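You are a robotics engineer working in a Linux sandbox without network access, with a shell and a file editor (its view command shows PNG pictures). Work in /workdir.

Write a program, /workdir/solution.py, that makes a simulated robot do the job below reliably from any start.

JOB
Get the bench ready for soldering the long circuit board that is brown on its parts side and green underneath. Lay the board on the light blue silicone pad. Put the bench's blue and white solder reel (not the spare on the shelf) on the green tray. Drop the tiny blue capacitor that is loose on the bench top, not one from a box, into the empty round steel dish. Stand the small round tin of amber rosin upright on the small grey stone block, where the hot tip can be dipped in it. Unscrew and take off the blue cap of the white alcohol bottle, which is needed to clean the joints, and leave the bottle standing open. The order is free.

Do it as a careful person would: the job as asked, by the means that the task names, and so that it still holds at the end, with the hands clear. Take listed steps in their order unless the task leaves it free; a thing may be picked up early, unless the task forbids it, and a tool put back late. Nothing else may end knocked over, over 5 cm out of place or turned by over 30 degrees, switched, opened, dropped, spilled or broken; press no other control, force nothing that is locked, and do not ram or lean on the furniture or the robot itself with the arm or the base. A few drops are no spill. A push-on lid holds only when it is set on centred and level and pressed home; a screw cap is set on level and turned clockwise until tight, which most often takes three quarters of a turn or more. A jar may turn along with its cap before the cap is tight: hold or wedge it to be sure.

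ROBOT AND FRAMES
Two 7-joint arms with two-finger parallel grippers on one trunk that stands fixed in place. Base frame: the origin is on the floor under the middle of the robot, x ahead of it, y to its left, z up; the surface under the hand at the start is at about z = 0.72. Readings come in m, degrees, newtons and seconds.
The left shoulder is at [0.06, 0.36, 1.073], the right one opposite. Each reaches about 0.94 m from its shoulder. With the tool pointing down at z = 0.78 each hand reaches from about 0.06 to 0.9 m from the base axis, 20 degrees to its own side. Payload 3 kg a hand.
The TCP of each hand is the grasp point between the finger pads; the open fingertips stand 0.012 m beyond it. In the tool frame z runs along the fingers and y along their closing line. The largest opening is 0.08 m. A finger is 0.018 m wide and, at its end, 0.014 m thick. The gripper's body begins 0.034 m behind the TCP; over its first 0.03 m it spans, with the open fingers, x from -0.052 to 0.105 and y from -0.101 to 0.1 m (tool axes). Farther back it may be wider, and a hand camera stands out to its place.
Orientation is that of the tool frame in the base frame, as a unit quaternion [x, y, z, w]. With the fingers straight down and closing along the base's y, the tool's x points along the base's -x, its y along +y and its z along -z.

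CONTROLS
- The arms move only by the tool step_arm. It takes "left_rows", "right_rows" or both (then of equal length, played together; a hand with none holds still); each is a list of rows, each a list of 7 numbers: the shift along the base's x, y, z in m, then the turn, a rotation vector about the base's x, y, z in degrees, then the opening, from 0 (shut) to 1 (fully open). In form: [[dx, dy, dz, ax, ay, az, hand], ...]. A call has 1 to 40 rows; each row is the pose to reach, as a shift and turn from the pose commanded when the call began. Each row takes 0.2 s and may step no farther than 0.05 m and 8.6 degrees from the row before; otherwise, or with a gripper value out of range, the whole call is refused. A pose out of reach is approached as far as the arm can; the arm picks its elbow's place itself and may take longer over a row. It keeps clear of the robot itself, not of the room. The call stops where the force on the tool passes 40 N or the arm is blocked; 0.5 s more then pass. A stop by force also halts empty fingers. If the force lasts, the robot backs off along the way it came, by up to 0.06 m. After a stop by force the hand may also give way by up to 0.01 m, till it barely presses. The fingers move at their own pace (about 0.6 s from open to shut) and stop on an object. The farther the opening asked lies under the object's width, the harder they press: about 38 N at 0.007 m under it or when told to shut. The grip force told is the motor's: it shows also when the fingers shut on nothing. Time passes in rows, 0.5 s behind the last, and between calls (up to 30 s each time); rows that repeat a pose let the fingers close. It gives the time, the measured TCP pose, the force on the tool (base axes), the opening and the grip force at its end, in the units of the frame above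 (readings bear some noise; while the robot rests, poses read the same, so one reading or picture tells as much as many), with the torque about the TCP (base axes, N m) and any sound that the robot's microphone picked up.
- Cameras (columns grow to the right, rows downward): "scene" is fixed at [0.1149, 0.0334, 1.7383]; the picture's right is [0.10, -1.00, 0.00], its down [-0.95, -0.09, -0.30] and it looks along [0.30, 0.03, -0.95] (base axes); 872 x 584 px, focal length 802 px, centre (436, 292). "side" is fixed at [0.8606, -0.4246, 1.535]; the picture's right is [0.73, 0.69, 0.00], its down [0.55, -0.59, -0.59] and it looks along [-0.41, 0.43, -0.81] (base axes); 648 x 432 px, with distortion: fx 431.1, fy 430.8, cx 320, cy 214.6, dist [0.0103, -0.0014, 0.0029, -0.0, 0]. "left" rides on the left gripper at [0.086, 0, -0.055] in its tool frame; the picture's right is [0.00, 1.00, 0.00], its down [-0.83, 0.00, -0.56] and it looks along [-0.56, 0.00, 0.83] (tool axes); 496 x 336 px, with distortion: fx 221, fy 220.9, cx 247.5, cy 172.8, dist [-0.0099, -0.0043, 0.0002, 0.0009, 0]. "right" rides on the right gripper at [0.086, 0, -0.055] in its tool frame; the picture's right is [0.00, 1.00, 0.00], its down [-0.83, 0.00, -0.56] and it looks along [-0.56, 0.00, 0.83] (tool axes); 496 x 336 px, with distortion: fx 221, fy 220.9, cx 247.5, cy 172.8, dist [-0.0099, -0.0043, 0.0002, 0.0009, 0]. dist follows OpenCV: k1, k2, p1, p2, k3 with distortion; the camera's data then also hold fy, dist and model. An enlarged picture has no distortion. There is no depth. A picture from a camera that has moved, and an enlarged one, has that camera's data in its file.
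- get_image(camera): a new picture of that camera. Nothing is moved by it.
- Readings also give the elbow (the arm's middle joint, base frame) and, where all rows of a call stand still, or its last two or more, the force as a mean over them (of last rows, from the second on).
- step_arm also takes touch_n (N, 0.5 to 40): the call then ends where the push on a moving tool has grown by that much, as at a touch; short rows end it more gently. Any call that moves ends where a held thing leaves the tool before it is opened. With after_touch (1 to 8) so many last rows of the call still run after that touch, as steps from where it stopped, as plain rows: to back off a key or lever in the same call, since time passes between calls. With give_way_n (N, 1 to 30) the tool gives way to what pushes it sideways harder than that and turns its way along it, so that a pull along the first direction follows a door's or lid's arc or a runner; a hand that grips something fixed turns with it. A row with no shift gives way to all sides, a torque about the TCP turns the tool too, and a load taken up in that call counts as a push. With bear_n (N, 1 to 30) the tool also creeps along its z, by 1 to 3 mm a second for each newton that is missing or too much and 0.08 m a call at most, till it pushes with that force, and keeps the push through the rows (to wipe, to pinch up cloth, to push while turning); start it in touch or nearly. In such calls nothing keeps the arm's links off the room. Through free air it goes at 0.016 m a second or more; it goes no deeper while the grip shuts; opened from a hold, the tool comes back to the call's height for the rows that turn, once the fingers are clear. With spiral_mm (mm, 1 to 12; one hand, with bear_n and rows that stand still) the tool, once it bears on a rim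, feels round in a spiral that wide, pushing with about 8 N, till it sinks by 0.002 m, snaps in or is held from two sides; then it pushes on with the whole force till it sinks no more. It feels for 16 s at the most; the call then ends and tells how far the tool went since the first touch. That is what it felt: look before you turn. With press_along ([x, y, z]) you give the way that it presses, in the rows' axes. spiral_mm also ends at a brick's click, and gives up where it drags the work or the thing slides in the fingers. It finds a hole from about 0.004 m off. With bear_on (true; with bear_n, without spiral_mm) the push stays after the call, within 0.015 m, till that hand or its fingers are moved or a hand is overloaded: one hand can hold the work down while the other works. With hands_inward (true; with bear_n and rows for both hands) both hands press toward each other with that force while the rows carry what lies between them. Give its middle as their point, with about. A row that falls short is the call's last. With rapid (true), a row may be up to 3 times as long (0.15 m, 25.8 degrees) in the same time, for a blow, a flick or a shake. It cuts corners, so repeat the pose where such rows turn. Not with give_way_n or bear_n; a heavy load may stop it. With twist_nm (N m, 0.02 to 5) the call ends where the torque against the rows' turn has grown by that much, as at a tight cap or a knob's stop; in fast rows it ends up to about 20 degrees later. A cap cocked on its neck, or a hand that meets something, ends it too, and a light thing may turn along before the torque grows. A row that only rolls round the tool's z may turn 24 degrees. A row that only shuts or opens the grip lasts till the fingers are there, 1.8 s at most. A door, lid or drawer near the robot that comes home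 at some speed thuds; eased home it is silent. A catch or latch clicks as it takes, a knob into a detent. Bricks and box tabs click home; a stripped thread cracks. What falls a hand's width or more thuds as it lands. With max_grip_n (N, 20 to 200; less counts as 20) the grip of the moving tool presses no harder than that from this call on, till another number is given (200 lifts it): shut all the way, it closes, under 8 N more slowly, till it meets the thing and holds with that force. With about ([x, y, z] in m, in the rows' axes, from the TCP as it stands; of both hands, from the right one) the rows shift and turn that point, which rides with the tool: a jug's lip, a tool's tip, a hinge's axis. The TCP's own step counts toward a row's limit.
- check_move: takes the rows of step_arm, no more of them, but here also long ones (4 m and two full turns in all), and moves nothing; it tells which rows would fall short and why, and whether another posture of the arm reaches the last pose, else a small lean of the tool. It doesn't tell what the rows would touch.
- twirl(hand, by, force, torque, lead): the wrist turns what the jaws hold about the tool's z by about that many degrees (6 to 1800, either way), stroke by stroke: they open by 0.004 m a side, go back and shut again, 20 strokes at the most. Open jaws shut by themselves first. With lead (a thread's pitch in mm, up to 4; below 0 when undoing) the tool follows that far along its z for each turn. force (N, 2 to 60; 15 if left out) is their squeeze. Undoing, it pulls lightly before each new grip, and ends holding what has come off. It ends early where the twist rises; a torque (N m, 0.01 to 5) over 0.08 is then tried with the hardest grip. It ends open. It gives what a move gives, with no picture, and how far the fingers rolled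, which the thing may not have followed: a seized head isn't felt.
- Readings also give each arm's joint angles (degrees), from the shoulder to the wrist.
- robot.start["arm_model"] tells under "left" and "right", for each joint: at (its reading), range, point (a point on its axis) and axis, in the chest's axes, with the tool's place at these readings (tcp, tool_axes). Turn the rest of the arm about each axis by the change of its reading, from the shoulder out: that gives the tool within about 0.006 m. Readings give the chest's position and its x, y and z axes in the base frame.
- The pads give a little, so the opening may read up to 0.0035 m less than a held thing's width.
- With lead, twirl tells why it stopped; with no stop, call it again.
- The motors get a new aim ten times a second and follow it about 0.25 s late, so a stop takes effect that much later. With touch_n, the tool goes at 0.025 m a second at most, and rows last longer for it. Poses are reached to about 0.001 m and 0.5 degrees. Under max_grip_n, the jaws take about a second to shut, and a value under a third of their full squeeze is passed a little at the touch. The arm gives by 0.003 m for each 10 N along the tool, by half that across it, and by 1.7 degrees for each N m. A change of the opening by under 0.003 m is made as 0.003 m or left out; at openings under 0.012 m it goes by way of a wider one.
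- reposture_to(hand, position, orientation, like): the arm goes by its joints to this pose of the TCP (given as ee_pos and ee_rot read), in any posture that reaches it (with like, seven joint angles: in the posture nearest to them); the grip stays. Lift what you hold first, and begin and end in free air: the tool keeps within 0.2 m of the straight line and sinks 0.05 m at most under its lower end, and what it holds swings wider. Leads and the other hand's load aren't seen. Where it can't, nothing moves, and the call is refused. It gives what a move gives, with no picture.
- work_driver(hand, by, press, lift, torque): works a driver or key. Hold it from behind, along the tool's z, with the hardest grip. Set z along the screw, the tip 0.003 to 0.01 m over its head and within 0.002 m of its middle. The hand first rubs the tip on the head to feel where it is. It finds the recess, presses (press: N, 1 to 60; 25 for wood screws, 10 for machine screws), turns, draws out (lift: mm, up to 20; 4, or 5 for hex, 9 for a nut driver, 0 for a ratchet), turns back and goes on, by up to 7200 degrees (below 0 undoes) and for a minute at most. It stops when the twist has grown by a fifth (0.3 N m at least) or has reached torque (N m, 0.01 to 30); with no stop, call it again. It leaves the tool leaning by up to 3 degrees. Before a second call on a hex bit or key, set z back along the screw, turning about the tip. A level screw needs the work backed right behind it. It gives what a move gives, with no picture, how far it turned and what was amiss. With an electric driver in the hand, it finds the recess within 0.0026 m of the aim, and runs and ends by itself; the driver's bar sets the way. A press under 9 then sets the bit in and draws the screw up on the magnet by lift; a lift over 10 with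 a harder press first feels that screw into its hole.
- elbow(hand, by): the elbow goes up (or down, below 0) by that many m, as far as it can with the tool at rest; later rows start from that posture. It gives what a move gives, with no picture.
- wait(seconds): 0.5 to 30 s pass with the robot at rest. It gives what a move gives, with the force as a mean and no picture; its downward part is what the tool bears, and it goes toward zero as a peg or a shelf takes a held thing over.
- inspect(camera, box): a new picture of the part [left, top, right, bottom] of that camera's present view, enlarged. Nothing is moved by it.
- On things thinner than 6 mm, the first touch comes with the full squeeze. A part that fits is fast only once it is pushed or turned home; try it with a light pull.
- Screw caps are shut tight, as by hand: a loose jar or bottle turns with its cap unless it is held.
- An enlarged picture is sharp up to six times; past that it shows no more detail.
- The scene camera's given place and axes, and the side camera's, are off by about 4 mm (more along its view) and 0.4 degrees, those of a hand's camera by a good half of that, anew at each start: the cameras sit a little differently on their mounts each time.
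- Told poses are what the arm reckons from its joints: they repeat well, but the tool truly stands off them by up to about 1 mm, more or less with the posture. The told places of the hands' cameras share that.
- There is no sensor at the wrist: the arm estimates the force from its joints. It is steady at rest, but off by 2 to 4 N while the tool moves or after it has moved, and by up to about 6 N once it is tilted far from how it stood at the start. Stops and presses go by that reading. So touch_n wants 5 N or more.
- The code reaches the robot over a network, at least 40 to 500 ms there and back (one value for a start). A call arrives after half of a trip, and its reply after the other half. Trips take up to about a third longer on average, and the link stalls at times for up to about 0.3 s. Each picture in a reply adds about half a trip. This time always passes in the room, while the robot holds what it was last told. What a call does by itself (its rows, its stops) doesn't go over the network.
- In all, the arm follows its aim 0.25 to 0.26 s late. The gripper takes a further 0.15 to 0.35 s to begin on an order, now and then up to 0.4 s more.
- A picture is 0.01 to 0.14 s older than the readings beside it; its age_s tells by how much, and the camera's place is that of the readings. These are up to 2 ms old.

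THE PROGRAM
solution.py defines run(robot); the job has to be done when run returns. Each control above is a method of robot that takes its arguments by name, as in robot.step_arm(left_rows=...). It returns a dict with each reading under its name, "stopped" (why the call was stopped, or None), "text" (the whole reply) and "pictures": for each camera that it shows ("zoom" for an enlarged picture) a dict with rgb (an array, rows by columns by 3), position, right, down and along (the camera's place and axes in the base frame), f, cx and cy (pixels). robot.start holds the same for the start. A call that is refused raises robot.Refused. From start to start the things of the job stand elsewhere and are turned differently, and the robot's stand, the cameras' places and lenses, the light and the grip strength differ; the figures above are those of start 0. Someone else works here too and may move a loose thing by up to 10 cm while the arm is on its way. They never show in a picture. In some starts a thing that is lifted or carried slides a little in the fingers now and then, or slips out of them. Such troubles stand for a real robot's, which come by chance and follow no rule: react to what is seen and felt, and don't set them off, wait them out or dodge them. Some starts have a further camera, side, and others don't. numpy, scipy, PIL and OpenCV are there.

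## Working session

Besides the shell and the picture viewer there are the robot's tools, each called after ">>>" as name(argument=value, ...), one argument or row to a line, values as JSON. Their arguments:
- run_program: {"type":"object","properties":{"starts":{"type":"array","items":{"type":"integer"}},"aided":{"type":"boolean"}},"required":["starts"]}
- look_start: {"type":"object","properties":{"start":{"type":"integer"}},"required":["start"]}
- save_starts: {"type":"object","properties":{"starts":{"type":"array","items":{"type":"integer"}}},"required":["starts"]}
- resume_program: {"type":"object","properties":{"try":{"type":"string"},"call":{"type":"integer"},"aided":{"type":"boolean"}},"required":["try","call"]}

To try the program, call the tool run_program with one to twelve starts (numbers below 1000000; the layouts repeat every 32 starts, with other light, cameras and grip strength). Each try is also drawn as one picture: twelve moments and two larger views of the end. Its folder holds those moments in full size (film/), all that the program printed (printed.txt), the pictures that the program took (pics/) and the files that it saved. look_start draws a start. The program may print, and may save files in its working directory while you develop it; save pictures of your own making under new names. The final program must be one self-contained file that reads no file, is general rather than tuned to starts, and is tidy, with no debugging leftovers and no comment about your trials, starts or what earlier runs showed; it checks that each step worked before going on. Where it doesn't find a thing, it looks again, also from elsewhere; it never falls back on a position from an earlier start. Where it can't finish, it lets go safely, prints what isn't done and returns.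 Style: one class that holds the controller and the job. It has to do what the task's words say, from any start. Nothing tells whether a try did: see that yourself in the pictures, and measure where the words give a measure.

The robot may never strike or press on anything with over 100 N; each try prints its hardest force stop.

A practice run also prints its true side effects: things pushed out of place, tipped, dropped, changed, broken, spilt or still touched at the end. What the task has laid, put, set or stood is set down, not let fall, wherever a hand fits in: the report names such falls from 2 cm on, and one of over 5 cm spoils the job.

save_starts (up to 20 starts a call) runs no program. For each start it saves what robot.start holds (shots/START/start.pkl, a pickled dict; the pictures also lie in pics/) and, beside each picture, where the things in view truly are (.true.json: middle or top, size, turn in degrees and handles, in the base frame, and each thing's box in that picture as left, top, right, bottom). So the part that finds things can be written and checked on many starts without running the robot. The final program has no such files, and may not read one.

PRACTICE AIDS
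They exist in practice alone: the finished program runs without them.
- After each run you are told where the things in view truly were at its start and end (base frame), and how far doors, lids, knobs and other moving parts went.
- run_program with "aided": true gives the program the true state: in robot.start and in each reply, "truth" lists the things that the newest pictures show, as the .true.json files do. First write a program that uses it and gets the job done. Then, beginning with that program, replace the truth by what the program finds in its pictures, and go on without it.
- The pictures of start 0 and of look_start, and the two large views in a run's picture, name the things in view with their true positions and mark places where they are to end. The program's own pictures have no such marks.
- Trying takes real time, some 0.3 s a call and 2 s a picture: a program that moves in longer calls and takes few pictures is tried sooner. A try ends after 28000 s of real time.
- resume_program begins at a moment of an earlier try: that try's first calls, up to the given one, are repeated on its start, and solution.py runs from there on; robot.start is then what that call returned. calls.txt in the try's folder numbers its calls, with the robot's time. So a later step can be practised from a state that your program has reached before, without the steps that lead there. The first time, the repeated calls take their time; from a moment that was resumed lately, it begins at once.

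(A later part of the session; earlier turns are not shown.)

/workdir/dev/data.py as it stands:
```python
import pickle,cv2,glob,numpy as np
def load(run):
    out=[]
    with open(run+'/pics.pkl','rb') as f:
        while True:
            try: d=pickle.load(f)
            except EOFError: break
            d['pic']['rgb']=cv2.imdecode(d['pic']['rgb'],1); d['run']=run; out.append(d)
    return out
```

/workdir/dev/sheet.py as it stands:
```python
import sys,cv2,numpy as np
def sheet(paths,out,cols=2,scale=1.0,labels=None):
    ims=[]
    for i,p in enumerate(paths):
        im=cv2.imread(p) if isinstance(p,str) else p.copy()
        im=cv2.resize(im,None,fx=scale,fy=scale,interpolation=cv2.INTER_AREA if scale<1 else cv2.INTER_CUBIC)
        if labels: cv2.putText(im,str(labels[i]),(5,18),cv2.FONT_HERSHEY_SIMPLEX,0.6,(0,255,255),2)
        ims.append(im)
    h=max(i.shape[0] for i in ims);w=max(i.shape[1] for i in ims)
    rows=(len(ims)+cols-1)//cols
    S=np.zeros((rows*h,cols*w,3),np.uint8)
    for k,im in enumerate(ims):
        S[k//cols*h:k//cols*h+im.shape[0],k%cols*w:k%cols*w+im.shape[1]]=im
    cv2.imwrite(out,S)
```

```bash
cd /workdir; cat solution.py; ls view | tail -20; ls runs | tail -8; cat dev/ends.py
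```

```text
import sys; sys.path.insert(0,'/workdir/dev')
from beside import run as _run
def run(robot):
    _run(robot)
a.png
b.png
ends_023.png
ends_024.png
ends_032.png
s0.png
s1.png
s2.png
s3.png
036_start249
036_start251
037_start228
037_start235
037_start242
037_start246
037_start249
037_start251
import sys,glob,cv2
sys.path.insert(0,'/workdir/dev')
from sheet import sheet
runs=sorted(glob.glob('/workdir/runs/%s_start*'%sys.argv[1]))
ims=[]
for r in runs:
    im=cv2.imread(sorted(glob.glob(r+'/film/*.png'))[-1]);h,w=im.shape[:2]
    im=im[int(.15*h):int(.95*h),int(.15*w):int(.85*w)]
    ims.append(cv2.resize(im,(500,380),interpolation=cv2.INTER_CUBIC))
sheet(ims,'/workdir/view/ends_%s.png'%sys.argv[1],cols=4,labels=[r.split('start')[1] for r in runs])
```

View /workdir/view/ends_032.png

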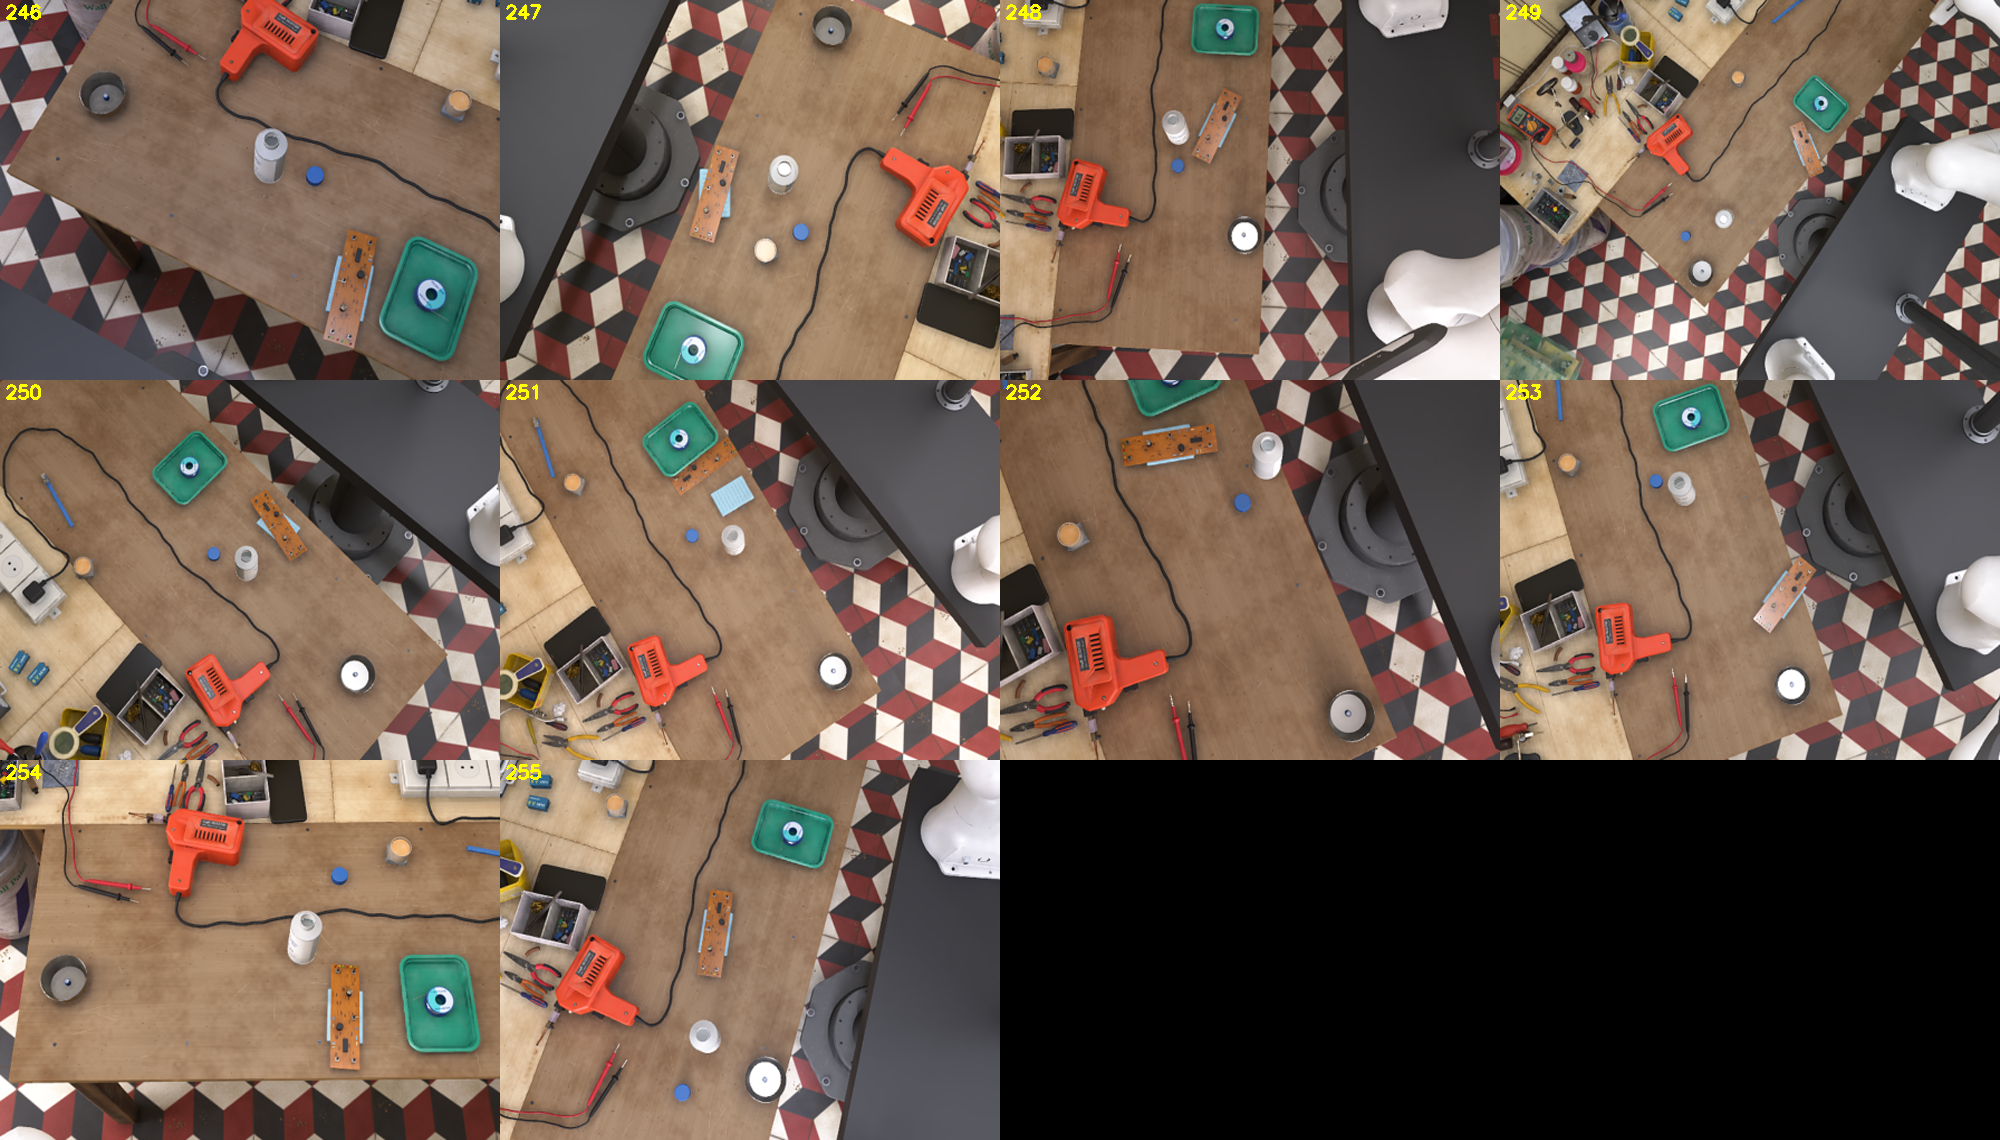

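```bash
cd /workdir; cat dev/spy.py; grep -n "tray" runs/037_start228/log.txt | grep -v SURVEY | cut -c1-260 | head -50
```

```text
"""practice wrapper: logs calls and true movements"""
import numpy as np,time,pickle,cv2
NAMES={'board':'green control board','pad':'blue silicone heat pad','reel':'solder reel','tray':'green tray','capacitor':'new blue capacitor','dish':'steel dish','tin':'rosin tin','block':'grey abrasive block','bottle':'alcohol bottle','cap':'alcohol bottle cap'}
class Spy:
    def __init__(s,robot):
        s.r=robot;s.start=dict(robot.start)
        if 'scene' not in s.start.get('pictures',{}) or 'left' not in s.start['pictures']: s.start['pictures']={c:robot.get_image(camera=c)['pictures'][c] for c in('scene','left','right')}
        s.Refused=robot.Refused;s.T={};s.n=0;s.f=open('log.txt','w');s.last=robot.start;s.note(robot.start);s.t0=time.time();s.tag='';s.k=0
    def log(s,*a): print(*a,file=s.f,flush=True)
    def note(s,r):
        for t in r.get('truth',None) or []:
            if 'centre' in t and 'yaw' in t:
                o=s.T.get(t['name']);s.T[t['name']]=t
                if o and t['name'] not in('bulged capacitor','small capacitor','film capacitor') and (np.abs(np.subtract(o['centre'],t['centre'])).max()>0.0015 or abs(o['yaw']-t['yaw'])>3 or abs(o['tilt']-t['tilt'])>2):
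                    s.log('      *',t['name'],t['centre'],t['yaw'],t['tilt'])
    def __getattr__(s,name):
        def call(**k):
            s.n+=1
            try: r=getattr(s.r,name)(**k)
            except s.Refused as e:
                s.log(s.n,name,'REFUSED',str(e)[:200]);raise
            if 'clock' in r:
                s.last=r
                h=k.get('hand') or('left' if 'left_rows' in k else 'right')
                ex=[l[:170] for l in r['text'].split('\n') if not l.startswith(('clock','left_','right_','chest')) and 'joints allow' not in l]
                ex=[('TOUCH '+l[11:17] if 'as much as was asked' in l else l) for l in ex]
                s.log(s.n,'%.0f'%r['clock'],name[:4],h[0],len(k.get(h+'_rows',[])),r[h+'_ee_pos'],'F',r[h+'_contact_force'],'w',r[h+'_gripper_width'],'%.0f'%r[h+'_finger_force'],'q',' '.join('%.0f'%a for a in r[h+'_joint angles']),*ex)
            else: s.log(s.n,name,k.get('camera',''),s.tag,r['text'][:10] if name=='inspect' else r['text'][:200])
            s.note(r)
            for c,p in r['pictures'].items():
                p=dict(p);p['rgb']=cv2.imencode('.png',p['rgb'])[1]
                pickle.dump(dict(pic=p,cam=k.get('camera'),tag=s.tag,n=s.n,T={a:s.T.get(b) for a,b in NAMES.items()},reading={a:b for a,b in s.last.items() if a.startswith(('left_','right_'))}),open('pics.pkl','ab'))
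            return r
        return call
55:## LEFT reel by tray -8 (0.734, 23)
107:85 inspect left sight tray 0.95 times
108:## CONFIRM tray True 0.38/1.2 moved 1.3
207:## LEFT board by tray 2 (0.741, 4)
348:      * green tray [0.405, -0.32, 0.727] 1.0 0
409:      * green tray [0.406, -0.318, 0.727] 3.0 0
539:      * green tray [0.406, -0.315, 0.727] 3.0 0
549:      * green tray [0.672, -0.316, 0.727] 28.0 0
650:      * green tray [0.67, -0.312, 0.727] 30.0 0
655:      * green tray [0.657, -0.287, 0.727] 31.0 0
764:540 inspect right sight tray 0.95 times
765:## CONFIRM tray True 0.32/0.7 moved 3.8
```

```bash
cd /workdir; grep -n -i "force stop\|stopped\|77" runs/037_start235/log.txt | grep -i "force\b.*passed\|77 N\|contact" | cut -c1-300 | head; grep -n "driver" runs/037_start235/log.txt | cut -c1-260 | head; grep -n "PLAN\|SURVEY" runs/037_start235/log.txt | cut -c1-230
```

```text
644:486 814 step r 3 [0.5822, -0.22, 0.744] F [-0.5, -1.2, 1.7] w 0.0214 3 q 15 35 -0 126 -0 20 -105 stops so far: 1, the hardest at 77 N stopped in row 1 (right hand): the force on the tool passed its limit at 77 N (the readings are from after the stop); the commanded pose is now the measured one
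648:487 816 step r 3 [0.5846, -0.2179, 0.744] F [1.5, 2.2, 17.3] w 0.0068 38 q 15 35 0 126 -0 19 -105 stops so far: 1, the hardest at 77 N
652:488 817 step r 4 [0.5789, -0.2206, 0.7523] F [-0.2, 1.0, 0.6] w 0.0065 38 q 15 33 0 127 -0 20 -104 stops so far: 1, the hardest at 77 N
656:489 819 step r 21 [0.4738, -0.1666, 0.7603] F [-0.5, -0.9, -1.1] w 0.0 28 q 22 25 2 143 -3 12 -99 stops so far: 1, the hardest at 77 N stopped in row 7 (right hand): the held thing left the tool; the commanded pose is now the measured one
660:490 821 wait r 0 [0.4742, -0.1666, 0.7607] F [0.2, -0.6, -1.4] w 0.0 28 q 22 25 2 143 -3 12 -99 stops so far: 1, the hardest at 77 N
662:491 823 step r 7 [0.4738, -0.1669, 0.9999] F [0.1, 0.2, -1.3] w 0.0 28 q 19 -10 6 142 2 48 -102 stops so far: 1, the hardest at 77 N
663:492 825 repo r 0 [0.609, -0.2613, 1.1397] F [-0.5, 0.7, -0.5] w 0.0 27 q 11 -0 -1 109 0 72 -80 stops so far: 1, the hardest at 77 N
666:495 828 repo r 0 [0.7293, -0.2114, 1.1398] F [-0.1, 0.5, 1.0] w 0.0 27 q 14 29 -2 66 2 90 12 stops so far: 1, the hardest at 77 N
669:498 830 repo r 0 [0.4886, -0.091, 1.1199] F [-0.4, -0.2, 0.0] w 0.0 27 q 23 2 6 107 9 89 27 stops so far: 1, the hardest at 77 N
672:501 833 repo r 0 [0.5492, -0.2517, 1.1399] F [0.1, 0.0, 0.2] w 0.0 28 q 12 -10 -1 120 5 71 84 stops so far: 1, the hardest at 77 N
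535:      * blue screwdriver [0.853, 0.249, 0.753] 0.0 30
538:      * blue screwdriver [0.506, 0.291, 0.777] 1.0 17
543:      * blue screwdriver [0.521, 0.291, 0.778] 1.0 17
545:      * blue screwdriver [0.521, 0.291, 0.774] 1.0 17
548:      * blue screwdriver [0.52, 0.291, 0.755] 0.0 13
552:      * blue screwdriver [0.506, 0.292, 0.757] 2.0 42
728:      * blue screwdriver [0.502, 0.292, 0.755] 2.0 40
731:      * blue screwdriver [0.495, 0.291, 0.751] 2.0 34
877:      * blue screwdriver [0.493, 0.291, 0.749] 2.0 36
27:## SURVEY cap^ 0.76/1.3 bott 0.00/1.3 pad 0.92/1.9 boar 0.71/0.8 tray 0.77/0.7 reel 0.89/0.8 bloc 0.62/1.0 tin 0.76/1.5 dish 0.84/0.7 capa 0.76/2.2
28:## PLAN reel l t0 a0.00 -39>-59 m-0.5
81:## SURVEY cap^ 0.68/0.8 bott 0.00/0.8 pad 0.92/1.9 boar 0.68/0.8 tray 0.72/1.5 reel 0.61/3.4 bloc 0.61/1.4 tin 0.73/1.5 dish 0.81/0.7 capa 0.65/2.5
82:## PLAN boar l t0 a0.00 297>265 m-0.7
127:## SURVEY cap^ 0.74/1.3 bott 0.00/1.3 pad 0.92/1.9 boar 0.72/1.1 tray 0.71/1.5 reel 0.55/4.4 bloc 0.61/1.0 tin 0.73/1.7 dish 0.83/0.7 capa 0.79/1.8
128:## PLAN boar r t0 a0.00 117>85 m-0.8
182:## SURVEY cap^ 0.73/1.3 bott 0.00/1.3 pad 0.58/1.9 boar 0.52/5.2 tray 0.58/1.7 reel 0.91/1.3 bloc 0.63/1.4 tin 0.74/1.5 dish 0.83/0.7 capa 0.73/2.2
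183:## PLAN capa r t0 a0.00 -180>-180 m-2.5
236:## SURVEY cap^ 0.70/1.3 bott 0.00/1.3 pad 0.58/1.9 boar 0.47/2.8 tray 0.57/1.7 reel 0.85/1.3 bloc 0.59/1.0 tin 0.75/1.5 dish 0.80/0.7 capa 0.47/1.1
237:## PLAN boar l t0 a0.02 262>265 m-7.7
292:## SURVEY cap^ 0.76/1.3 bott 0.00/1.3 pad 0.92/1.9 boar 0.72/1.6 tray 0.70/1.0 reel 0.94/0.4 bloc 0.62/1.0 tin 0.77/1.7 dish 0.82/0.7 capa_ 0.30/542.0
293:## PLAN boar l t0 a0.00 289>265 m-1.0
349:## SURVEY cap^ 0.70/1.3 bott 0.00/1.3 pad 0.79/2.7 boar 0.70/2.9 tray 0.76/1.0 reel 0.95/1.3 bloc 0.62/1.0 tin 0.74/1.7 dish 0.80/0.7 capa 0.46/1.1
350:## PLAN boar l t0 a0.00 275>267 m-2.8
383:## PLAN reel l t0 a0.00 -43>-60 m-6.7
422:## PLAN capa r t0 a0.00 15>59 m-9.4
462:## SURVEY cap^ 0.73/1.3 bott 0.00/1.3 pad 0.44/1.9 boar^ 0.77/0.8 tray 0.66/0.7 reel^ 0.94/1.3 bloc 0.61/1.0 tin 0.74/1.5 dish 0.82/0.7 capa 0.43/1.4
463:## PLAN capa r t0 a0.00 45>90 m-9.8
518:## SURVEY cap^ 0.75/1.3 bott 0.00/1.3 pad 0.46/0.9 boar^ 0.82/0.5 tray 0.67/0.0 reel^ 0.91/1.6 bloc 0.62/1.0 tin 0.76/1.7 dish 0.83/0.7 capa_ 0.32/518.7
519:## PLAN capa l t0 a0.00 -180>-180 m-8.3
584:## SURVEY cap^ 0.69/1.3 bott 0.00/1.3 pad 0.41/1.9 boar^ 0.72/0.8 tray 0.64/1.3 reel^ 0.83/1.4 bloc 0.60/1.0 tin 0.72/1.5 dish 0.71/0.7 capa 0.33/2.2
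585:## PLAN capa r t0 a0.00 75>119 m-10.7
623:## SURVEY cap^ 0.75/1.3 bott 0.00/1.3 pad 0.44/1.9 boar^ 0.79/0.3 tray 0.64/0.0 reel^ 0.87/1.1 bloc 0.61/1.0 tin 0.75/1.7 dish 0.70/0.7 capa 0.38/1.6
624:## PLAN capa r t0 a0.00 120>165 m-10.9
688:## SURVEY cap^ 0.71/1.3 bott 0.00/1.3 pad 0.46/3.4 boar^ 0.79/1.1 tray 0.70/0.5 reel^ 0.91/1.0 bloc 0.63/1.4 tin 0.76/1.7 dish 0.70/0.7 capa 0.67/1.6
689:## PLAN capa l t0 a0.00 0>29 m-3.6
760:## SURVEY cap^ 0.72/1.9 bott 0.00/1.9 pad 0.46/2.7 boar^ 0.75/1.2 tray 0.65/0.5 reel^ 0.90/0.8 bloc 0.59/1.0 tin 0.73/1.1 dish 0.66/0.5 capa 0.77/2.1
761:## PLAN capa l t0 a0.00 -135>-150 m-3.5
834:## SURVEY cap^ 0.76/1.3 bott 0.00/1.3 pad 0.45/2.1 boar^ 0.78/1.0 tray 0.69/0.5 reel^ 0.92/0.8 bloc 0.62/1.0 tin 0.76/1.5 dish 0.70/0.5 capa 0.82/0.0
835:## PLAN capa l t0 a0.00 -30>-14 m-3.7
906:## SURVEY cap^ 0.68/0.6 bott 0.00/0.6 pad 0.42/2.7 boar^ 0.79/1.8 tray 0.69/0.5 reel^ 0.91/0.8 bloc 0.61/1.0 tin 0.73/1.7 dish 0.69/0.5 capa 0.75/1.4
907:## PLAN tin r t42 a0.00 165>195 m-11.2
959:## SURVEY cap^ 0.74/1.3 bott 0.00/1.3 pad 0.47/2.7 boar^ 0.80/1.2 tray 0.66/0.5 reel^ 0.89/1.7 bloc 0.61/1.0 tin 0.76/0.5 dish 0.69/0.5 capa 0.81/2.0
960:## PLAN tin r t42 a0.00 105>195 m-13.1
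1001:## SURVEY cap^ 0.73/1.3 bott 0.00/1.3 pad 0.44/2.7 boar^ 0.80/1.2 tray 0.70/0.5 reel^ 0.88/0.8 bloc 0.63/1.4 tin 0.79/1.2 dish 0.70/0.5 capa 0.81/1.5
1002:## PLAN tin l t0 a0.00 -135>-181 m-14.3
1050:## SURVEY cap^ 0.69/0.8 bott 0.00/0.8 pad 0.42/2.7 boar^ 0.74/1.2 tray 0.66/0.5 reel^ 0.90/0.8 bloc 0.59/1.0 tin 0.81/0.2 dish 0.68/0.5 capa 0.83/1.1
1051:## PLAN tin r t42 a0.00 165>195 m-14.1
1086:## PLAN cap r t0 a0.00 -105>0 m-0.5
1193:## SURVEY cap 0.81/1.3 bott 0.42/1.2 pad 0.46/2.7 boar^ 0.81/1.2 tray 0.68/0.5 reel^ 0.87/1.7 bloc 0.59/1.0 tin^ 0.62/0.6 dish 0.67/0.5 capa 0.77/1.5
1219:## SURVEY cap 0.67/0.8 bott 0.41/2.8 pad 0.46/2.7 boar^ 0.81/1.2 tray 0.70/0.5 reel^ 0.86/0.8 bloc 0.59/1.0 tin^ 0.65/0.6 dish 0.68/0.5 capa 0.80/1.1
1245:## SURVEY cap 0.86/0.8 bott 0.36/1.6 pad 0.46/2.7 boar^ 0.81/1.2 tray 0.65/0.5 reel^ 0.91/0.8 bloc 0.59/1.0 tin^ 0.60/1.0 dish 0.67/0.5 capa 0.80/1.5
```

```bash
cd /workdir; sed -n '500,560p;620,660p;689,735p' runs/037_start235/log.txt | sed 's/ q [-0-9 ]*/ /; s/; the commanded pose.*//; s/stops so far: 1, the hardest at 77 N//' | grep -v "survey[0-9]" | cut -c1-200
```

```text
378 650 repo r 0 [0.5688, -0.2699, 1.1401] F [-0.1, -0.8, -0.8] w 0.0 29 
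381 654 repo r 0 [0.3303, -0.6, 1.0997] F [-0.4, 0.4, -0.5] w 0.0 29 
382 657 repo l 0 [0.6279, 0.3013, 1.1405] F [1.1, -2.1, -0.1] w 0.0578 0 
385 660 repo l 0 [0.7481, 0.2503, 1.14] F [1.0, -1.9, -0.9] w 0.0578 0 
388 662 repo l 0 [0.5075, 0.131, 1.1201] F [1.9, -0.5, -1.3] w 0.0578 0 
391 666 repo l 0 [0.5683, 0.2902, 1.1403] F [1.5, -1.9, -0.1] w 0.0578 0 
## SURVEY cap^ 0.75/1.3 bott 0.00/1.3 pad 0.46/0.9 boar^ 0.82/0.5 tray 0.67/0.0 reel^ 0.91/1.6 bloc 0.62/1.0 tin 0.76/1.7 dish 0.83/0.7 capa_ 0.32/518.7
## PLAN capa l t0 a0.00 -180>-180 m-8.3
394 680 repo l 0 [0.8013, 0.2503, 0.9996] F [1.4, 1.2, -1.0] w 0.0578 0 
395 681 step l 6 [0.8017, 0.2499, 0.855] F [1.1, -2.4, -0.3] w 0.0238 0 
396 inspect scene watch 1.00 times
WATCH True cap:scene:0.95/5.7 dish:scene:0.69/6.0
397 684 step l 5 [0.8016, 0.2494, 0.8194] F [1.0, -0.5, 0.4] w 0.0238 0 
398 inspect left sight capacitor 3.55 times
## CONFIRM capacitor True 0.20/518.7 moved 0.0
399 687 step l 7 [0.8018, 0.2494, 0.7642] F [1.1, -0.8, -0.4] w 0.0238 0 
400 inspect left sight capacitor 2.57 times
## CONFIRM capacitor True 0.20/518.6 moved 1.6
401 691 step l 17 [0.8017, 0.2494, 0.7343] F [1.4, -0.3, -0.5] w 0.0238 0 
402 inspect scene watch 1.00 times
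WATCH True cap:scene:0.95/5.7 dish:scene:0.70/6.0
403 693 step l 3 [0.8017, 0.2493, 0.7344] F [1.8, 0.1, -0.7] w 0.0128 38 
404 695 step l 5 [0.8012, 0.2494, 0.7609] F [-0.6, 0.8, -1.5] w 0.0128 38 
      * blue screwdriver [0.853, 0.249, 0.753] 0.0 30
WAY len 0.37 of 0.35, high 0.068, 18 rows, 0.3s
405 700 step l 20 [0.454, 0.2901, 0.7831] F [1.1, -0.5, -0.7] w 0.0124 38 
      * blue screwdriver [0.506, 0.291, 0.777] 1.0 17
406 inspect left sight dish 1.15 times
## CONFIRM dish True 0.35/1.2 moved 1.9
WAY len 0.02 of 0.02, high 0.049, 2 rows, 0.2s
407 701 step l 3 [0.4695, 0.2904, 0.7838] F [-0.8, -0.5, -1.8] w 0.0124 38 
      * blue screwdriver [0.521, 0.291, 0.778] 1.0 17
408 702 step l 2 [0.4694, 0.2903, 0.7805] F [1.5, -0.1, -0.2] w 0.0124 38 
      * blue screwdriver [0.521, 0.291, 0.774] 1.0 17
409 704 step l 4 [0.4697, 0.2904, 0.7524] F [1.4, -0.6, -0.9] w 0.0115 38 
      * steel dish [0.477, 0.29, 0.746] -152.0 19
      * blue screwdriver [0.52, 0.291, 0.755] 0.0 13
410 705 step l 11 [0.47, 0.2906, 0.7522] F [2.5, -1.2, 0.3] w 0.0115 38 TOUCH row 3 
411 707 step l 3 [0.4699, 0.2902, 0.7522] F [1.5, -0.9, -1.3] w 0.0176 0 
      * steel dish [0.47, 0.291, 0.736] -153.0 0
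      * blue screwdriver [0.506, 0.292, 0.757] 2.0 42
412 708 step l 3 [0.4694, 0.2903, 0.7793] F [2.7, -0.6, -1.9] w 0.0176 0 
413 709 step l 3 [0.4687, 0.2896, 0.8237] F [2.9, -0.5, -1.3] w 0.0176 0 
414 inspect left sight capacitor 3.51 times
## ## CONFIRM capacitor False none 
## FAILED capa l t0 a0.00 -180>-180 m-8.3
415 711 step l 6 [0.4681, 0.289, 0.9999] F [0.7, -0.2, -1.7] w 0.0176 0 
416 714 repo l 0 [0.5728, 0.3012, 1.1402] F [0.5, -0.2, -0.9] w 0.0176 0 
471 785 repo l 0 [0.5524, 0.2532, 1.1401] F [0.8, -0.7, -1.2] w 0.0176 0 
## SURVEY cap^ 0.75/1.3 bott 0.00/1.3 pad 0.44/1.9 boar^ 0.79/0.3 tray 0.64/0.0 reel^ 0.87/1.1 bloc 0.61/1.0 tin 0.75/1.7 dish 0.70/0.7 capa 0.38/1.6
## PLAN capa r t0 a0.00 120>165 m-10.9
474 797 repo l 0 [0.3299, 0.6002, 1.1004] F [1.6, -1.7, -1.6] w 0.0176 0 
475 799 repo r 0 [0.5821, -0.2184, 0.9999] F [-0.4, -0.6, -1.0] w 0.0239 0 
476 801 step r 6 [0.5828, -0.2186, 0.8552] F [-0.5, -1.0, -0.4] w 0.0239 0 
477 inspect scene watch 1.00 times
WATCH True cap:scene:0.95/5.7 dish:scene:0.71/6.1
478 803 step r 5 [0.5823, -0.2186, 0.8193] F [-0.2, -1.4, -0.1] w 0.0239 0 
479 inspect right sight capacitor 3.55 times
## CONFIRM capacitor True 0.33/1.0 moved 2.1
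480 807 step r 7 [0.5812, -0.2204, 0.7638] F [-1.0, -0.6, 0.9] w 0.0239 0 
481 inspect right sight capacitor 2.57 times
## CONFIRM capacitor True 0.30/0.7 moved 0.7
482 810 step r 16 [0.5817, -0.2203, 0.7453] F [0.1, 0.5, -0.6] w 0.0239 0 TOUCH row 11
483 812 step r 7 [0.5808, -0.22, 0.7364] F [-0.6, -0.2, -0.5] w 0.0239 0 TOUCH row 7 
      * solder reel [0.515, -0.276, 0.732] -29.0 0
      * new blue capacitor [0.586, -0.217, 0.726] -168.0 0
      * green tray [0.508, -0.274, 0.727] 8.0 0
484 813 step r 3 [0.5808, -0.2202, 0.7346] F [-1.4, -0.4, 1.1] w 0.0241 0 
485 inspect scene watch 1.00 times
WATCH True cap:scene:0.94/5.7 dish:scene:0.70/6.1
486 814 step r 3 [0.5822, -0.22, 0.744] F [-0.5, -1.2, 1.7] w 0.0214 3  stopped in row 1 (right hand): the force on the tool passed its limit at 77 N (the readings are from after the stop)
      * solder reel [0.52, -0.277, 0.734] -27.0 1
      * new blue capacitor [0.598, -0.212, 0.726] 178.0 1
      * green tray [0.516, -0.272, 0.729] 9.0 1
487 816 step r 3 [0.5846, -0.2179, 0.744] F [1.5, 2.2, 17.3] w 0.0068 38 
      * solder reel [0.519, -0.278, 0.732] -27.0 0
      * new blue capacitor [0.596, -0.209, 0.726] 177.0 0
      * green tray [0.516, -0.273, 0.727] 9.0 0
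488 817 step r 4 [0.5789, -0.2206, 0.7523] F [-0.2, 1.0, 0.6] w 0.0065 38 
      * solder reel [0.514, -0.281, 0.736] -27.0 3
      * green tray [0.511, -0.276, 0.731] 10.0 3
WAY len 0.64 of 0.53, high 0.049, 35 rows, 0.4s
489 819 step r 21 [0.4738, -0.1666, 0.7603] F [-0.5, -0.9, -1.1] w 0.0 28  stopped in row 7 (right hand): the held thing left the tool
      * green control board [0.42, -0.106, 0.736] -98.0 0
      * solder reel [0.467, -0.263, 0.732] -19.0 0
      * green tray [0.465, -0.259, 0.727] 17.0 0
490 821 wait r 0 [0.4742, -0.1666, 0.7607] F [0.2, -0.6, -1.4] w 0.0 28 
## PLAN capa l t0 a0.00 0>29 m-3.6
517 860 repo l 0 [0.5938, -0.2087, 0.9999] F [0.1, -0.5, -0.6] w 0.0176 0 
518 862 step l 6 [0.595, -0.208, 0.8551] F [2.6, -0.8, -1.1] w 0.0236 0 
519 inspect scene watch 1.00 times
WATCH True cap:scene:0.95/5.7 dish:scene:0.72/6.0
520 865 step l 5 [0.5955, -0.208, 0.8189] F [0.1, 1.2, 0.2] w 0.0236 0 
521 inspect left sight capacitor 3.51 times
## CONFIRM capacitor True 0.79/1.4 moved 1.6
522 868 step l 7 [0.5957, -0.2093, 0.7643] F [2.5, -1.0, -0.3] w 0.0236 0 
523 inspect left sight capacitor 2.57 times
## CONFIRM capacitor True 0.77/1.4 moved 0.0
524 872 step l 17 [0.5958, -0.2093, 0.7342] F [0.1, -0.7, 0.9] w 0.0236 0 
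525 inspect scene watch 1.00 times
WATCH True cap:scene:0.95/5.7 dish:scene:0.71/6.0
526 874 step l 3 [0.5958, -0.2093, 0.7342] F [0.2, -0.9, 0.8] w 0.0086 38 
527 876 step l 5 [0.5957, -0.2096, 0.7611] F [1.0, -0.5, -0.7] w 0.0086 38 
      * new blue capacitor [0.595, -0.21, 0.753] 177.0 0
WAY len 0.63 of 0.52, high 0.049, 35 rows, 0.3s
528 881 step l 21 [0.4158, 0.0489, 0.761] F [2.0, -1.8, 0.4] w 0.0086 39 
      * new blue capacitor [0.416, 0.049, 0.753] -166.0 0
529 885 step l 16 [0.483, 0.2982, 0.7825] F [0.0, -0.6, -0.6] w 0.0086 38 
      * new blue capacitor [0.483, 0.298, 0.774] -153.0 0
530 inspect left sight dish 1.14 times
## CONFIRM dish True 0.42/1.8 moved 1.3
WAY len 0.02 of 0.02, high 0.049, 2 rows, 0.4s
531 886 step l 3 [0.47, 0.2909, 0.7827] F [0.8, -0.2, -0.8] w 0.0086 38 
      * new blue capacitor [0.47, 0.291, 0.774] -153.0 0
532 887 step l 2 [0.47, 0.2908, 0.7796] F [0.7, -0.2, 0.1] w 0.0086 38 
      * new blue capacitor [0.47, 0.291, 0.771] -153.0 0
533 889 step l 4 [0.4705, 0.2905, 0.7621] F [0.7, -1.4, 0.5] w 0.0086 37  TOUCH row 3 
      * new blue capacitor [0.47, 0.29, 0.753] -153.0 0
534 890 step l 3 [0.4695, 0.2917, 0.779] F [0.8, -2.4, -2.0] w 0.0086 38 
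      * new blue capacitor [0.469, 0.292, 0.77] -153.0 0
## FAILED capa l t0 a0.00 0>29 m-3.6
WAY len 0.09 of 0.09, high 0.046, 5 rows, 0.3s
535 894 step l 6 [0.5191, 0.3674, 0.7601] F [1.3, -1.4, -1.6] w 0.0086 38 
      * new blue capacitor [0.519, 0.367, 0.752] -153.0 0
536 896 step l 3 [0.5187, 0.3668, 0.7468] F [0.3, 1.0, -1.2] w 0.0086 38 
      * new blue capacitor [0.519, 0.367, 0.738] -153.0 0
      * blue screwdriver [0.502, 0.292, 0.755] 2.0 40
537 898 step l 11 [0.519, 0.3673, 0.7342] F [2.2, -1.1, -0.8] w 0.0086 38  TOUCH row 9 
      * new blue capacitor [0.519, 0.367, 0.726] -153.0 0
      * blue screwdriver [0.495, 0.291, 0.751] 2.0 34
538 900 step l 3 [0.5191, 0.3673, 0.7342] F [2.3, -1.3, -1.0] w 0.0185 0 
539 901 step l 4 [0.5195, 0.3663, 0.7742] F [0.6, 1.4, -0.4] w 0.0185 0 
540 903 step l 7 [0.5192, 0.3661, 1.0002] F [0.7, -1.8, -1.9] w 0.0185 0 
541 906 repo l 0 [0.5741, 0.275, 1.1392] F [1.5, -2.6, -0.7] w 0.0185 0 
```

```bash
cd /workdir; sed -n '515,560p' runs/037_start228/log.txt | sed 's/ q [-0-9 ]*/ /; s/; the commanded pose.*//' | grep -v "survey[0-9]" | cut -c1-200; echo; grep -n "HIGHER reel" -B24 -A22 runs/037_start249/log.txt | sed 's/ q [-0-9 ]*/ /; s/; the commanded pose.*//' | grep -v "survey[0-9]" | cut -c1-200
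```

```text
## SURVEY cap^ 0.85/0.3 bott 0.00/0.3 pad 0.94/1.3 boar 0.39/4.8 tray 0.44/0.9 reel^ 0.50/0.4 bloc 0.68/1.3 tin 0.40/4.2 dish 0.60/1.2 capa^ 0.54/2.2
## PLAN tin r t0 a0.00 -75>-30 m-7.3
369 589 repo l 0 [0.3298, 0.6003, 1.1006] F [-0.1, 1.6, 0.7] w 0.0597 0 
370 592 repo r 0 [0.4252, -0.3537, 0.9995] F [0.8, 0.2, 0.1] w 0.0515 0 
371 594 step r 6 [0.4249, -0.3532, 0.8547] F [-0.1, -0.2, -0.3] w 0.0545 0 
372 inspect scene watch 1.00 times
WATCH True cap:scene:0.88/9.5 dish:scene:0.74/8.5
373 596 step r 5 [0.4248, -0.353, 0.8217] F [-0.6, 0.5, -0.7] w 0.0545 0 
374 inspect right sight tin 2.37 times
## ## CONFIRM tin True 0.18/4.5 moved 0.8
375 599 step r 7 [0.4251, -0.3539, 0.7662] F [0.0, 1.6, -0.4] w 0.0545 0 
376 inspect right sight tin 1.67 times
## ## CONFIRM tin True 0.15/3.7 moved 7.2
377 602 step r 17 [0.4254, -0.3533, 0.7546] F [-0.4, 0.8, 1.0] w 0.0545 0 TOUCH row 9 
378 603 step r 11 [0.425, -0.3536, 0.7546] F [-0.9, 0.6, -0.2] w 0.0545 0 TOUCH row 3 
379 inspect scene watch 1.00 times
WATCH True cap:scene:0.88/11.9 dish:scene:0.74/8.5
380 604 step r 2 [0.4246, -0.3539, 0.7566] F [-0.5, 1.2, -1.1] w 0.0545 0 
381 606 step r 3 [0.4247, -0.354, 0.757] F [-0.4, 1.3, 1.2] w 0.039 41 
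      * green control board [0.375, -0.283, 0.747] -180.0 18
      * solder reel [0.377, -0.307, 0.732] 67.0 0
      * rosin tin [0.423, -0.352, 0.742] 84.0 30
      * green tray [0.406, -0.315, 0.727] 3.0 0
382 607 step r 5 [0.4245, -0.3541, 0.7839] F [0.3, 0.5, -0.3] w 0.039 40 
      * rosin tin [0.423, -0.352, 0.769] 84.0 30
## HIGHER tin 21
WAY len 0.38 of 0.37, high 0.049, 17 rows, 0.4s
383 612 step r 18 [0.7899, -0.3474, 0.7844] F [-0.2, 1.3, -1.5] w 0.039 41 
      * green control board [0.637, -0.299, 0.746] -156.0 18
      * solder reel [0.646, -0.324, 0.732] 88.0 0
      * rosin tin [0.787, -0.347, 0.77] 130.0 32
      * grey abrasive block [0.792, -0.29, 0.727] -108.0 0
      * green tray [0.672, -0.316, 0.727] 28.0 0
      * cleaning brush [0.714, -0.488, 0.727] -118.0 0
384 inspect right sight block 1.74 times
## CONFIRM block True 0.64/0.6 moved 1.7
WAY len 0.06 of 0.06, high 0.048, 4 rows, 0.5s
385 614 step r 5 [0.7897, -0.2888, 0.7838] F [-0.8, 1.4, 0.5] w 0.039 41 
      * rosin tin [0.787, -0.288, 0.769] 130.0 32
386 615 step r 2 [0.7897, -0.2888, 0.7836] F [-0.7, 1.4, 0.5] w 0.039 40 
387 618 step r 11 [0.7905, -0.2884, 0.7689] F [0.6, 1.1, 0.3] w 0.039 40 TOUCH row 11
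      * rosin tin [0.787, -0.288, 0.754] 130.0 32
388 619 step r 3 [0.7905, -0.2885, 0.7689] F [0.7, 1.1, 0.4] w 0.052 0 
      * rosin tin [0.785, -0.279, 0.746] 128.0 0

672-499 911 repo r 0 [0.5126, -0.269, 1.1399] F [-0.1, 0.8, 0.8] w 0.08 0 
675-## SURVEY cap 0.91/1.6 bott 0.62/1.9 pad 0.46/1.6 boar^ 0.78/1.6 tray 0.75/1.1 reel 0.97/2.3 bloc 0.90/1.9 tin^ 0.82/0.9 dish 0.79/0.5 capa^_ 0.57/0.9
676-## PLAN reel r t35 a0.00 -16>45 m-8.6
677-502 921 repo r 0 [0.4787, -0.4583, 1.0002] F [-0.7, 0.2, -0.4] w 0.08 0 
678-503 922 step r 6 [0.478, -0.4585, 0.8548] F [-2.0, 1.6, -0.2] w 0.0601 0 
679-504 inspect scene watch 1.00 times
680-WATCH True cap:scene:0.75/7.0 dish:scene:0.80/8.2
681-505 926 step r 6 [0.4781, -0.4585, 0.8063] F [-1.3, 1.4, -0.5] w 0.0601 0 
682-506 inspect right sight reel 2.28 times
683-## CONFIRM reel True 0.95/1.0 moved 2.1
684-507 930 step r 8 [0.4305, -0.4457, 0.767] F [-2.1, -1.0, -1.7] w 0.0601 0 
685-508 inspect right sight reel 1.70 times
686-## CONFIRM reel True 0.97/1.0 moved 0.0
687-509 933 step r 17 [0.431, -0.4459, 0.7502] F [-1.2, 0.1, 0.2] w 0.0601 0 TOUCH row 11
688-510 934 step r 8 [0.4311, -0.4462, 0.7504] F [-0.4, -0.3, 0.4] w 0.0601 0 TOUCH row 3 
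689-511 inspect scene watch 1.00 times
690-WATCH True cap:scene:0.75/7.0 dish:scene:0.79/8.2
691-512 936 step r 2 [0.4302, -0.4454, 0.7517] F [-0.7, 1.3, -1.1] w 0.0601 0 
692-513 938 step r 3 [0.4303, -0.4454, 0.7517] F [-1.1, 0.8, -1.1] w 0.0439 31 
693-514 940 step r 5 [0.4301, -0.4453, 0.7789] F [0.2, 0.8, -2.9] w 0.0439 31 
694-      * solder reel [0.436, -0.44, 0.757] 18.0 0
695:## HIGHER reel 15
696-WAY len 0.11 of 0.11, high 0.057, 10 rows, 0.5s
697-515 943 step r 11 [0.4297, -0.3355, 0.7942] F [-0.7, 1.7, -3.1] w 0.0439 31 
698-      * green control board [0.379, -0.201, 0.736] -11.0 0
699-      * solder reel [0.428, -0.328, 0.773] 80.0 0
700-      * green tray [0.383, -0.3, 0.733] 20.0 4
701-516 inspect right sight tray 0.98 times
702-## ## CONFIRM tray False 0.18/5.0 moved 57.9
703-## FAILED reel r t35 a0.00 -16>45 m-8.6
704-WAY len 0.15 of 0.15, high 0.057, 12 rows, 0.4s
705-517 949 step r 13 [0.5347, -0.2352, 0.779] F [-2.3, 2.2, -2.1] w 0.0439 31 
706-      * solder reel [0.539, -0.229, 0.757] 35.0 0
707-518 950 step r 3 [0.5349, -0.2354, 0.7645] F [-1.5, 1.8, -1.1] w 0.0439 31 
708-      * solder reel [0.539, -0.229, 0.743] 35.0 0
709-519 953 step r 11 [0.535, -0.2348, 0.7517] F [-1.7, 2.2, -1.6] w 0.0439 31 TOUCH row 10
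710-      * solder reel [0.539, -0.228, 0.73] 35.0 0
711-520 955 step r 3 [0.535, -0.2348, 0.7517] F [-1.8, 2.1, -1.5] w 0.0578 0 
712-521 956 step r 4 [0.5352, -0.2358, 0.7924] F [0.1, 1.1, -1.2] w 0.0578 0 
713-522 958 step r 7 [0.5346, -0.2361, 1.0004] F [-2.8, 2.2, -0.9] w 0.0578 0 
714-523 962 repo r 0 [0.6134, -0.3172, 1.1398] F [-1.0, 1.1, -1.6] w 0.0578 0 
717-526 965 repo r 0 [0.7333, -0.2668, 1.1403] F [0.1, 0.8, -2.0] w 0.0578 0 
```

```bash
cd /workdir; cat dev/off.py; ls runs/*/pics.pkl | wc -l; grep -h SURVEY runs/0[23]*/log.txt | grep -o "capa^_\? [0-9.]*" | sort -k2 -n | head -12; df -h /workdir | tail -1
```

```text
"""offline harness on recorded pictures"""
import sys,time,pickle,glob,os
from job import *
from data import load
np.set_printoptions(suppress=True,linewidth=200)
def thing(T,n):
    t=T.get(n)
    return t and SimpleNamespace(xy=np.array(t['centre'][:2])-(0.0125*direction(t['yaw']) if n=='reel' else 0),yaw=t['yaw']+dict(pad=90,block=90,reel=-15).get(n,0),foot=max(0,t['foot_top_z'][0]-0.72),tilt=t['tilt'])
def start_truth(run):
    from tr import truth;from spy import NAMES
    T=truth(int(run.split('start')[-1])%32);return {a:T.get(b) for a,b in NAMES.items()}
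class Fake:
    class Refused(Exception): pass
    def __init__(s): s.start=pickle.load(open('/workdir/shots/5/start.pkl','rb'));s.q=[]
    def get_image(s,camera): return s.start
    def inspect(s,camera,box):
        d=next(d for d in s.q if d['cam']==camera);s.q=[e for e in s.q if e is not d];return dict(pictures=dict(zoom=d['pic']))
class Off(BenchJob):
    def park(s,a): return True
    def swing(s,*a): return True
    def map_bench(s,v): s.views=v;super().map_bench(v)
def surveyed(run):
    D=load(run);j=Off(Fake());j.robot.q=[d for d in D if d['tag'].startswith('survey')];j.survey();j.D=D;return j
def show(p): return p and '%s %s t%d a%.2f %d>%d m%.1f'%(p.name[:4],p.arm[0],getattr(p,'tilt',0),getattr(p,'along',0),p.pick,getattr(p,'place',0),p.mark)
def mapim(j):
    g=level_grid(WORKSPACE[0],np.add(WORKSPACE[1],0.03),0.003);xy=cell_centres(g)
    im=np.zeros((*g.shape,3),'u1');im[j.inland(xy)>0]=60;im[j.bare(xy)>0]=(70,100,130);im[j.clutter[0][0](xy)<0]=(0,255,255);im[j.clutter[1][0](xy)<0]=(0,0,255)
    for n,t in j.things.items(): im[np.abs(outline_distance(n,t,xy))<.002]=255
    return im[::-1,::-1].copy()
if __name__=='__main__':
    from sheet import sheet
    ims=[]
    for run in sys.argv[1:]:
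        t=time.time();j=surveyed(run);t1=time.time();T=start_truth(run)
        print(run[-3:],'%.0fs'%(t1-t),*['%s %.2f/%.1f'%(n[:4],t.fit,1000*np.linalg.norm(t.xy-thing(T,n).xy)) for n,t in j.things.items() if n!='bottle' and T[n]],'yaw',[round(wrapped(j.things[n].yaw-thing(T,n).yaw,p)) for n,p in(('reel',360),('board',180),('pad',180)) if T[n]])
        print('   ',*[show(j.plan_carry(n))+' |' for n in GOALS],show(j.plan_opening()),'%.1fs'%(time.time()-t1));ims.append(mapim(j))
    sheet(ims[:8],'../view/a.png',4,0.9)
95
capa^ 0.35
capa^ 0.48
capa^ 0.49
capa^ 0.50
capa^ 0.50
capa^ 0.50
capa^ 0.52
capa^ 0.52
capa^ 0.53
capa^ 0.53
capa^ 0.53
capa^ 0.53
/dev/vda        252G  8.0G   74G  10% /
```

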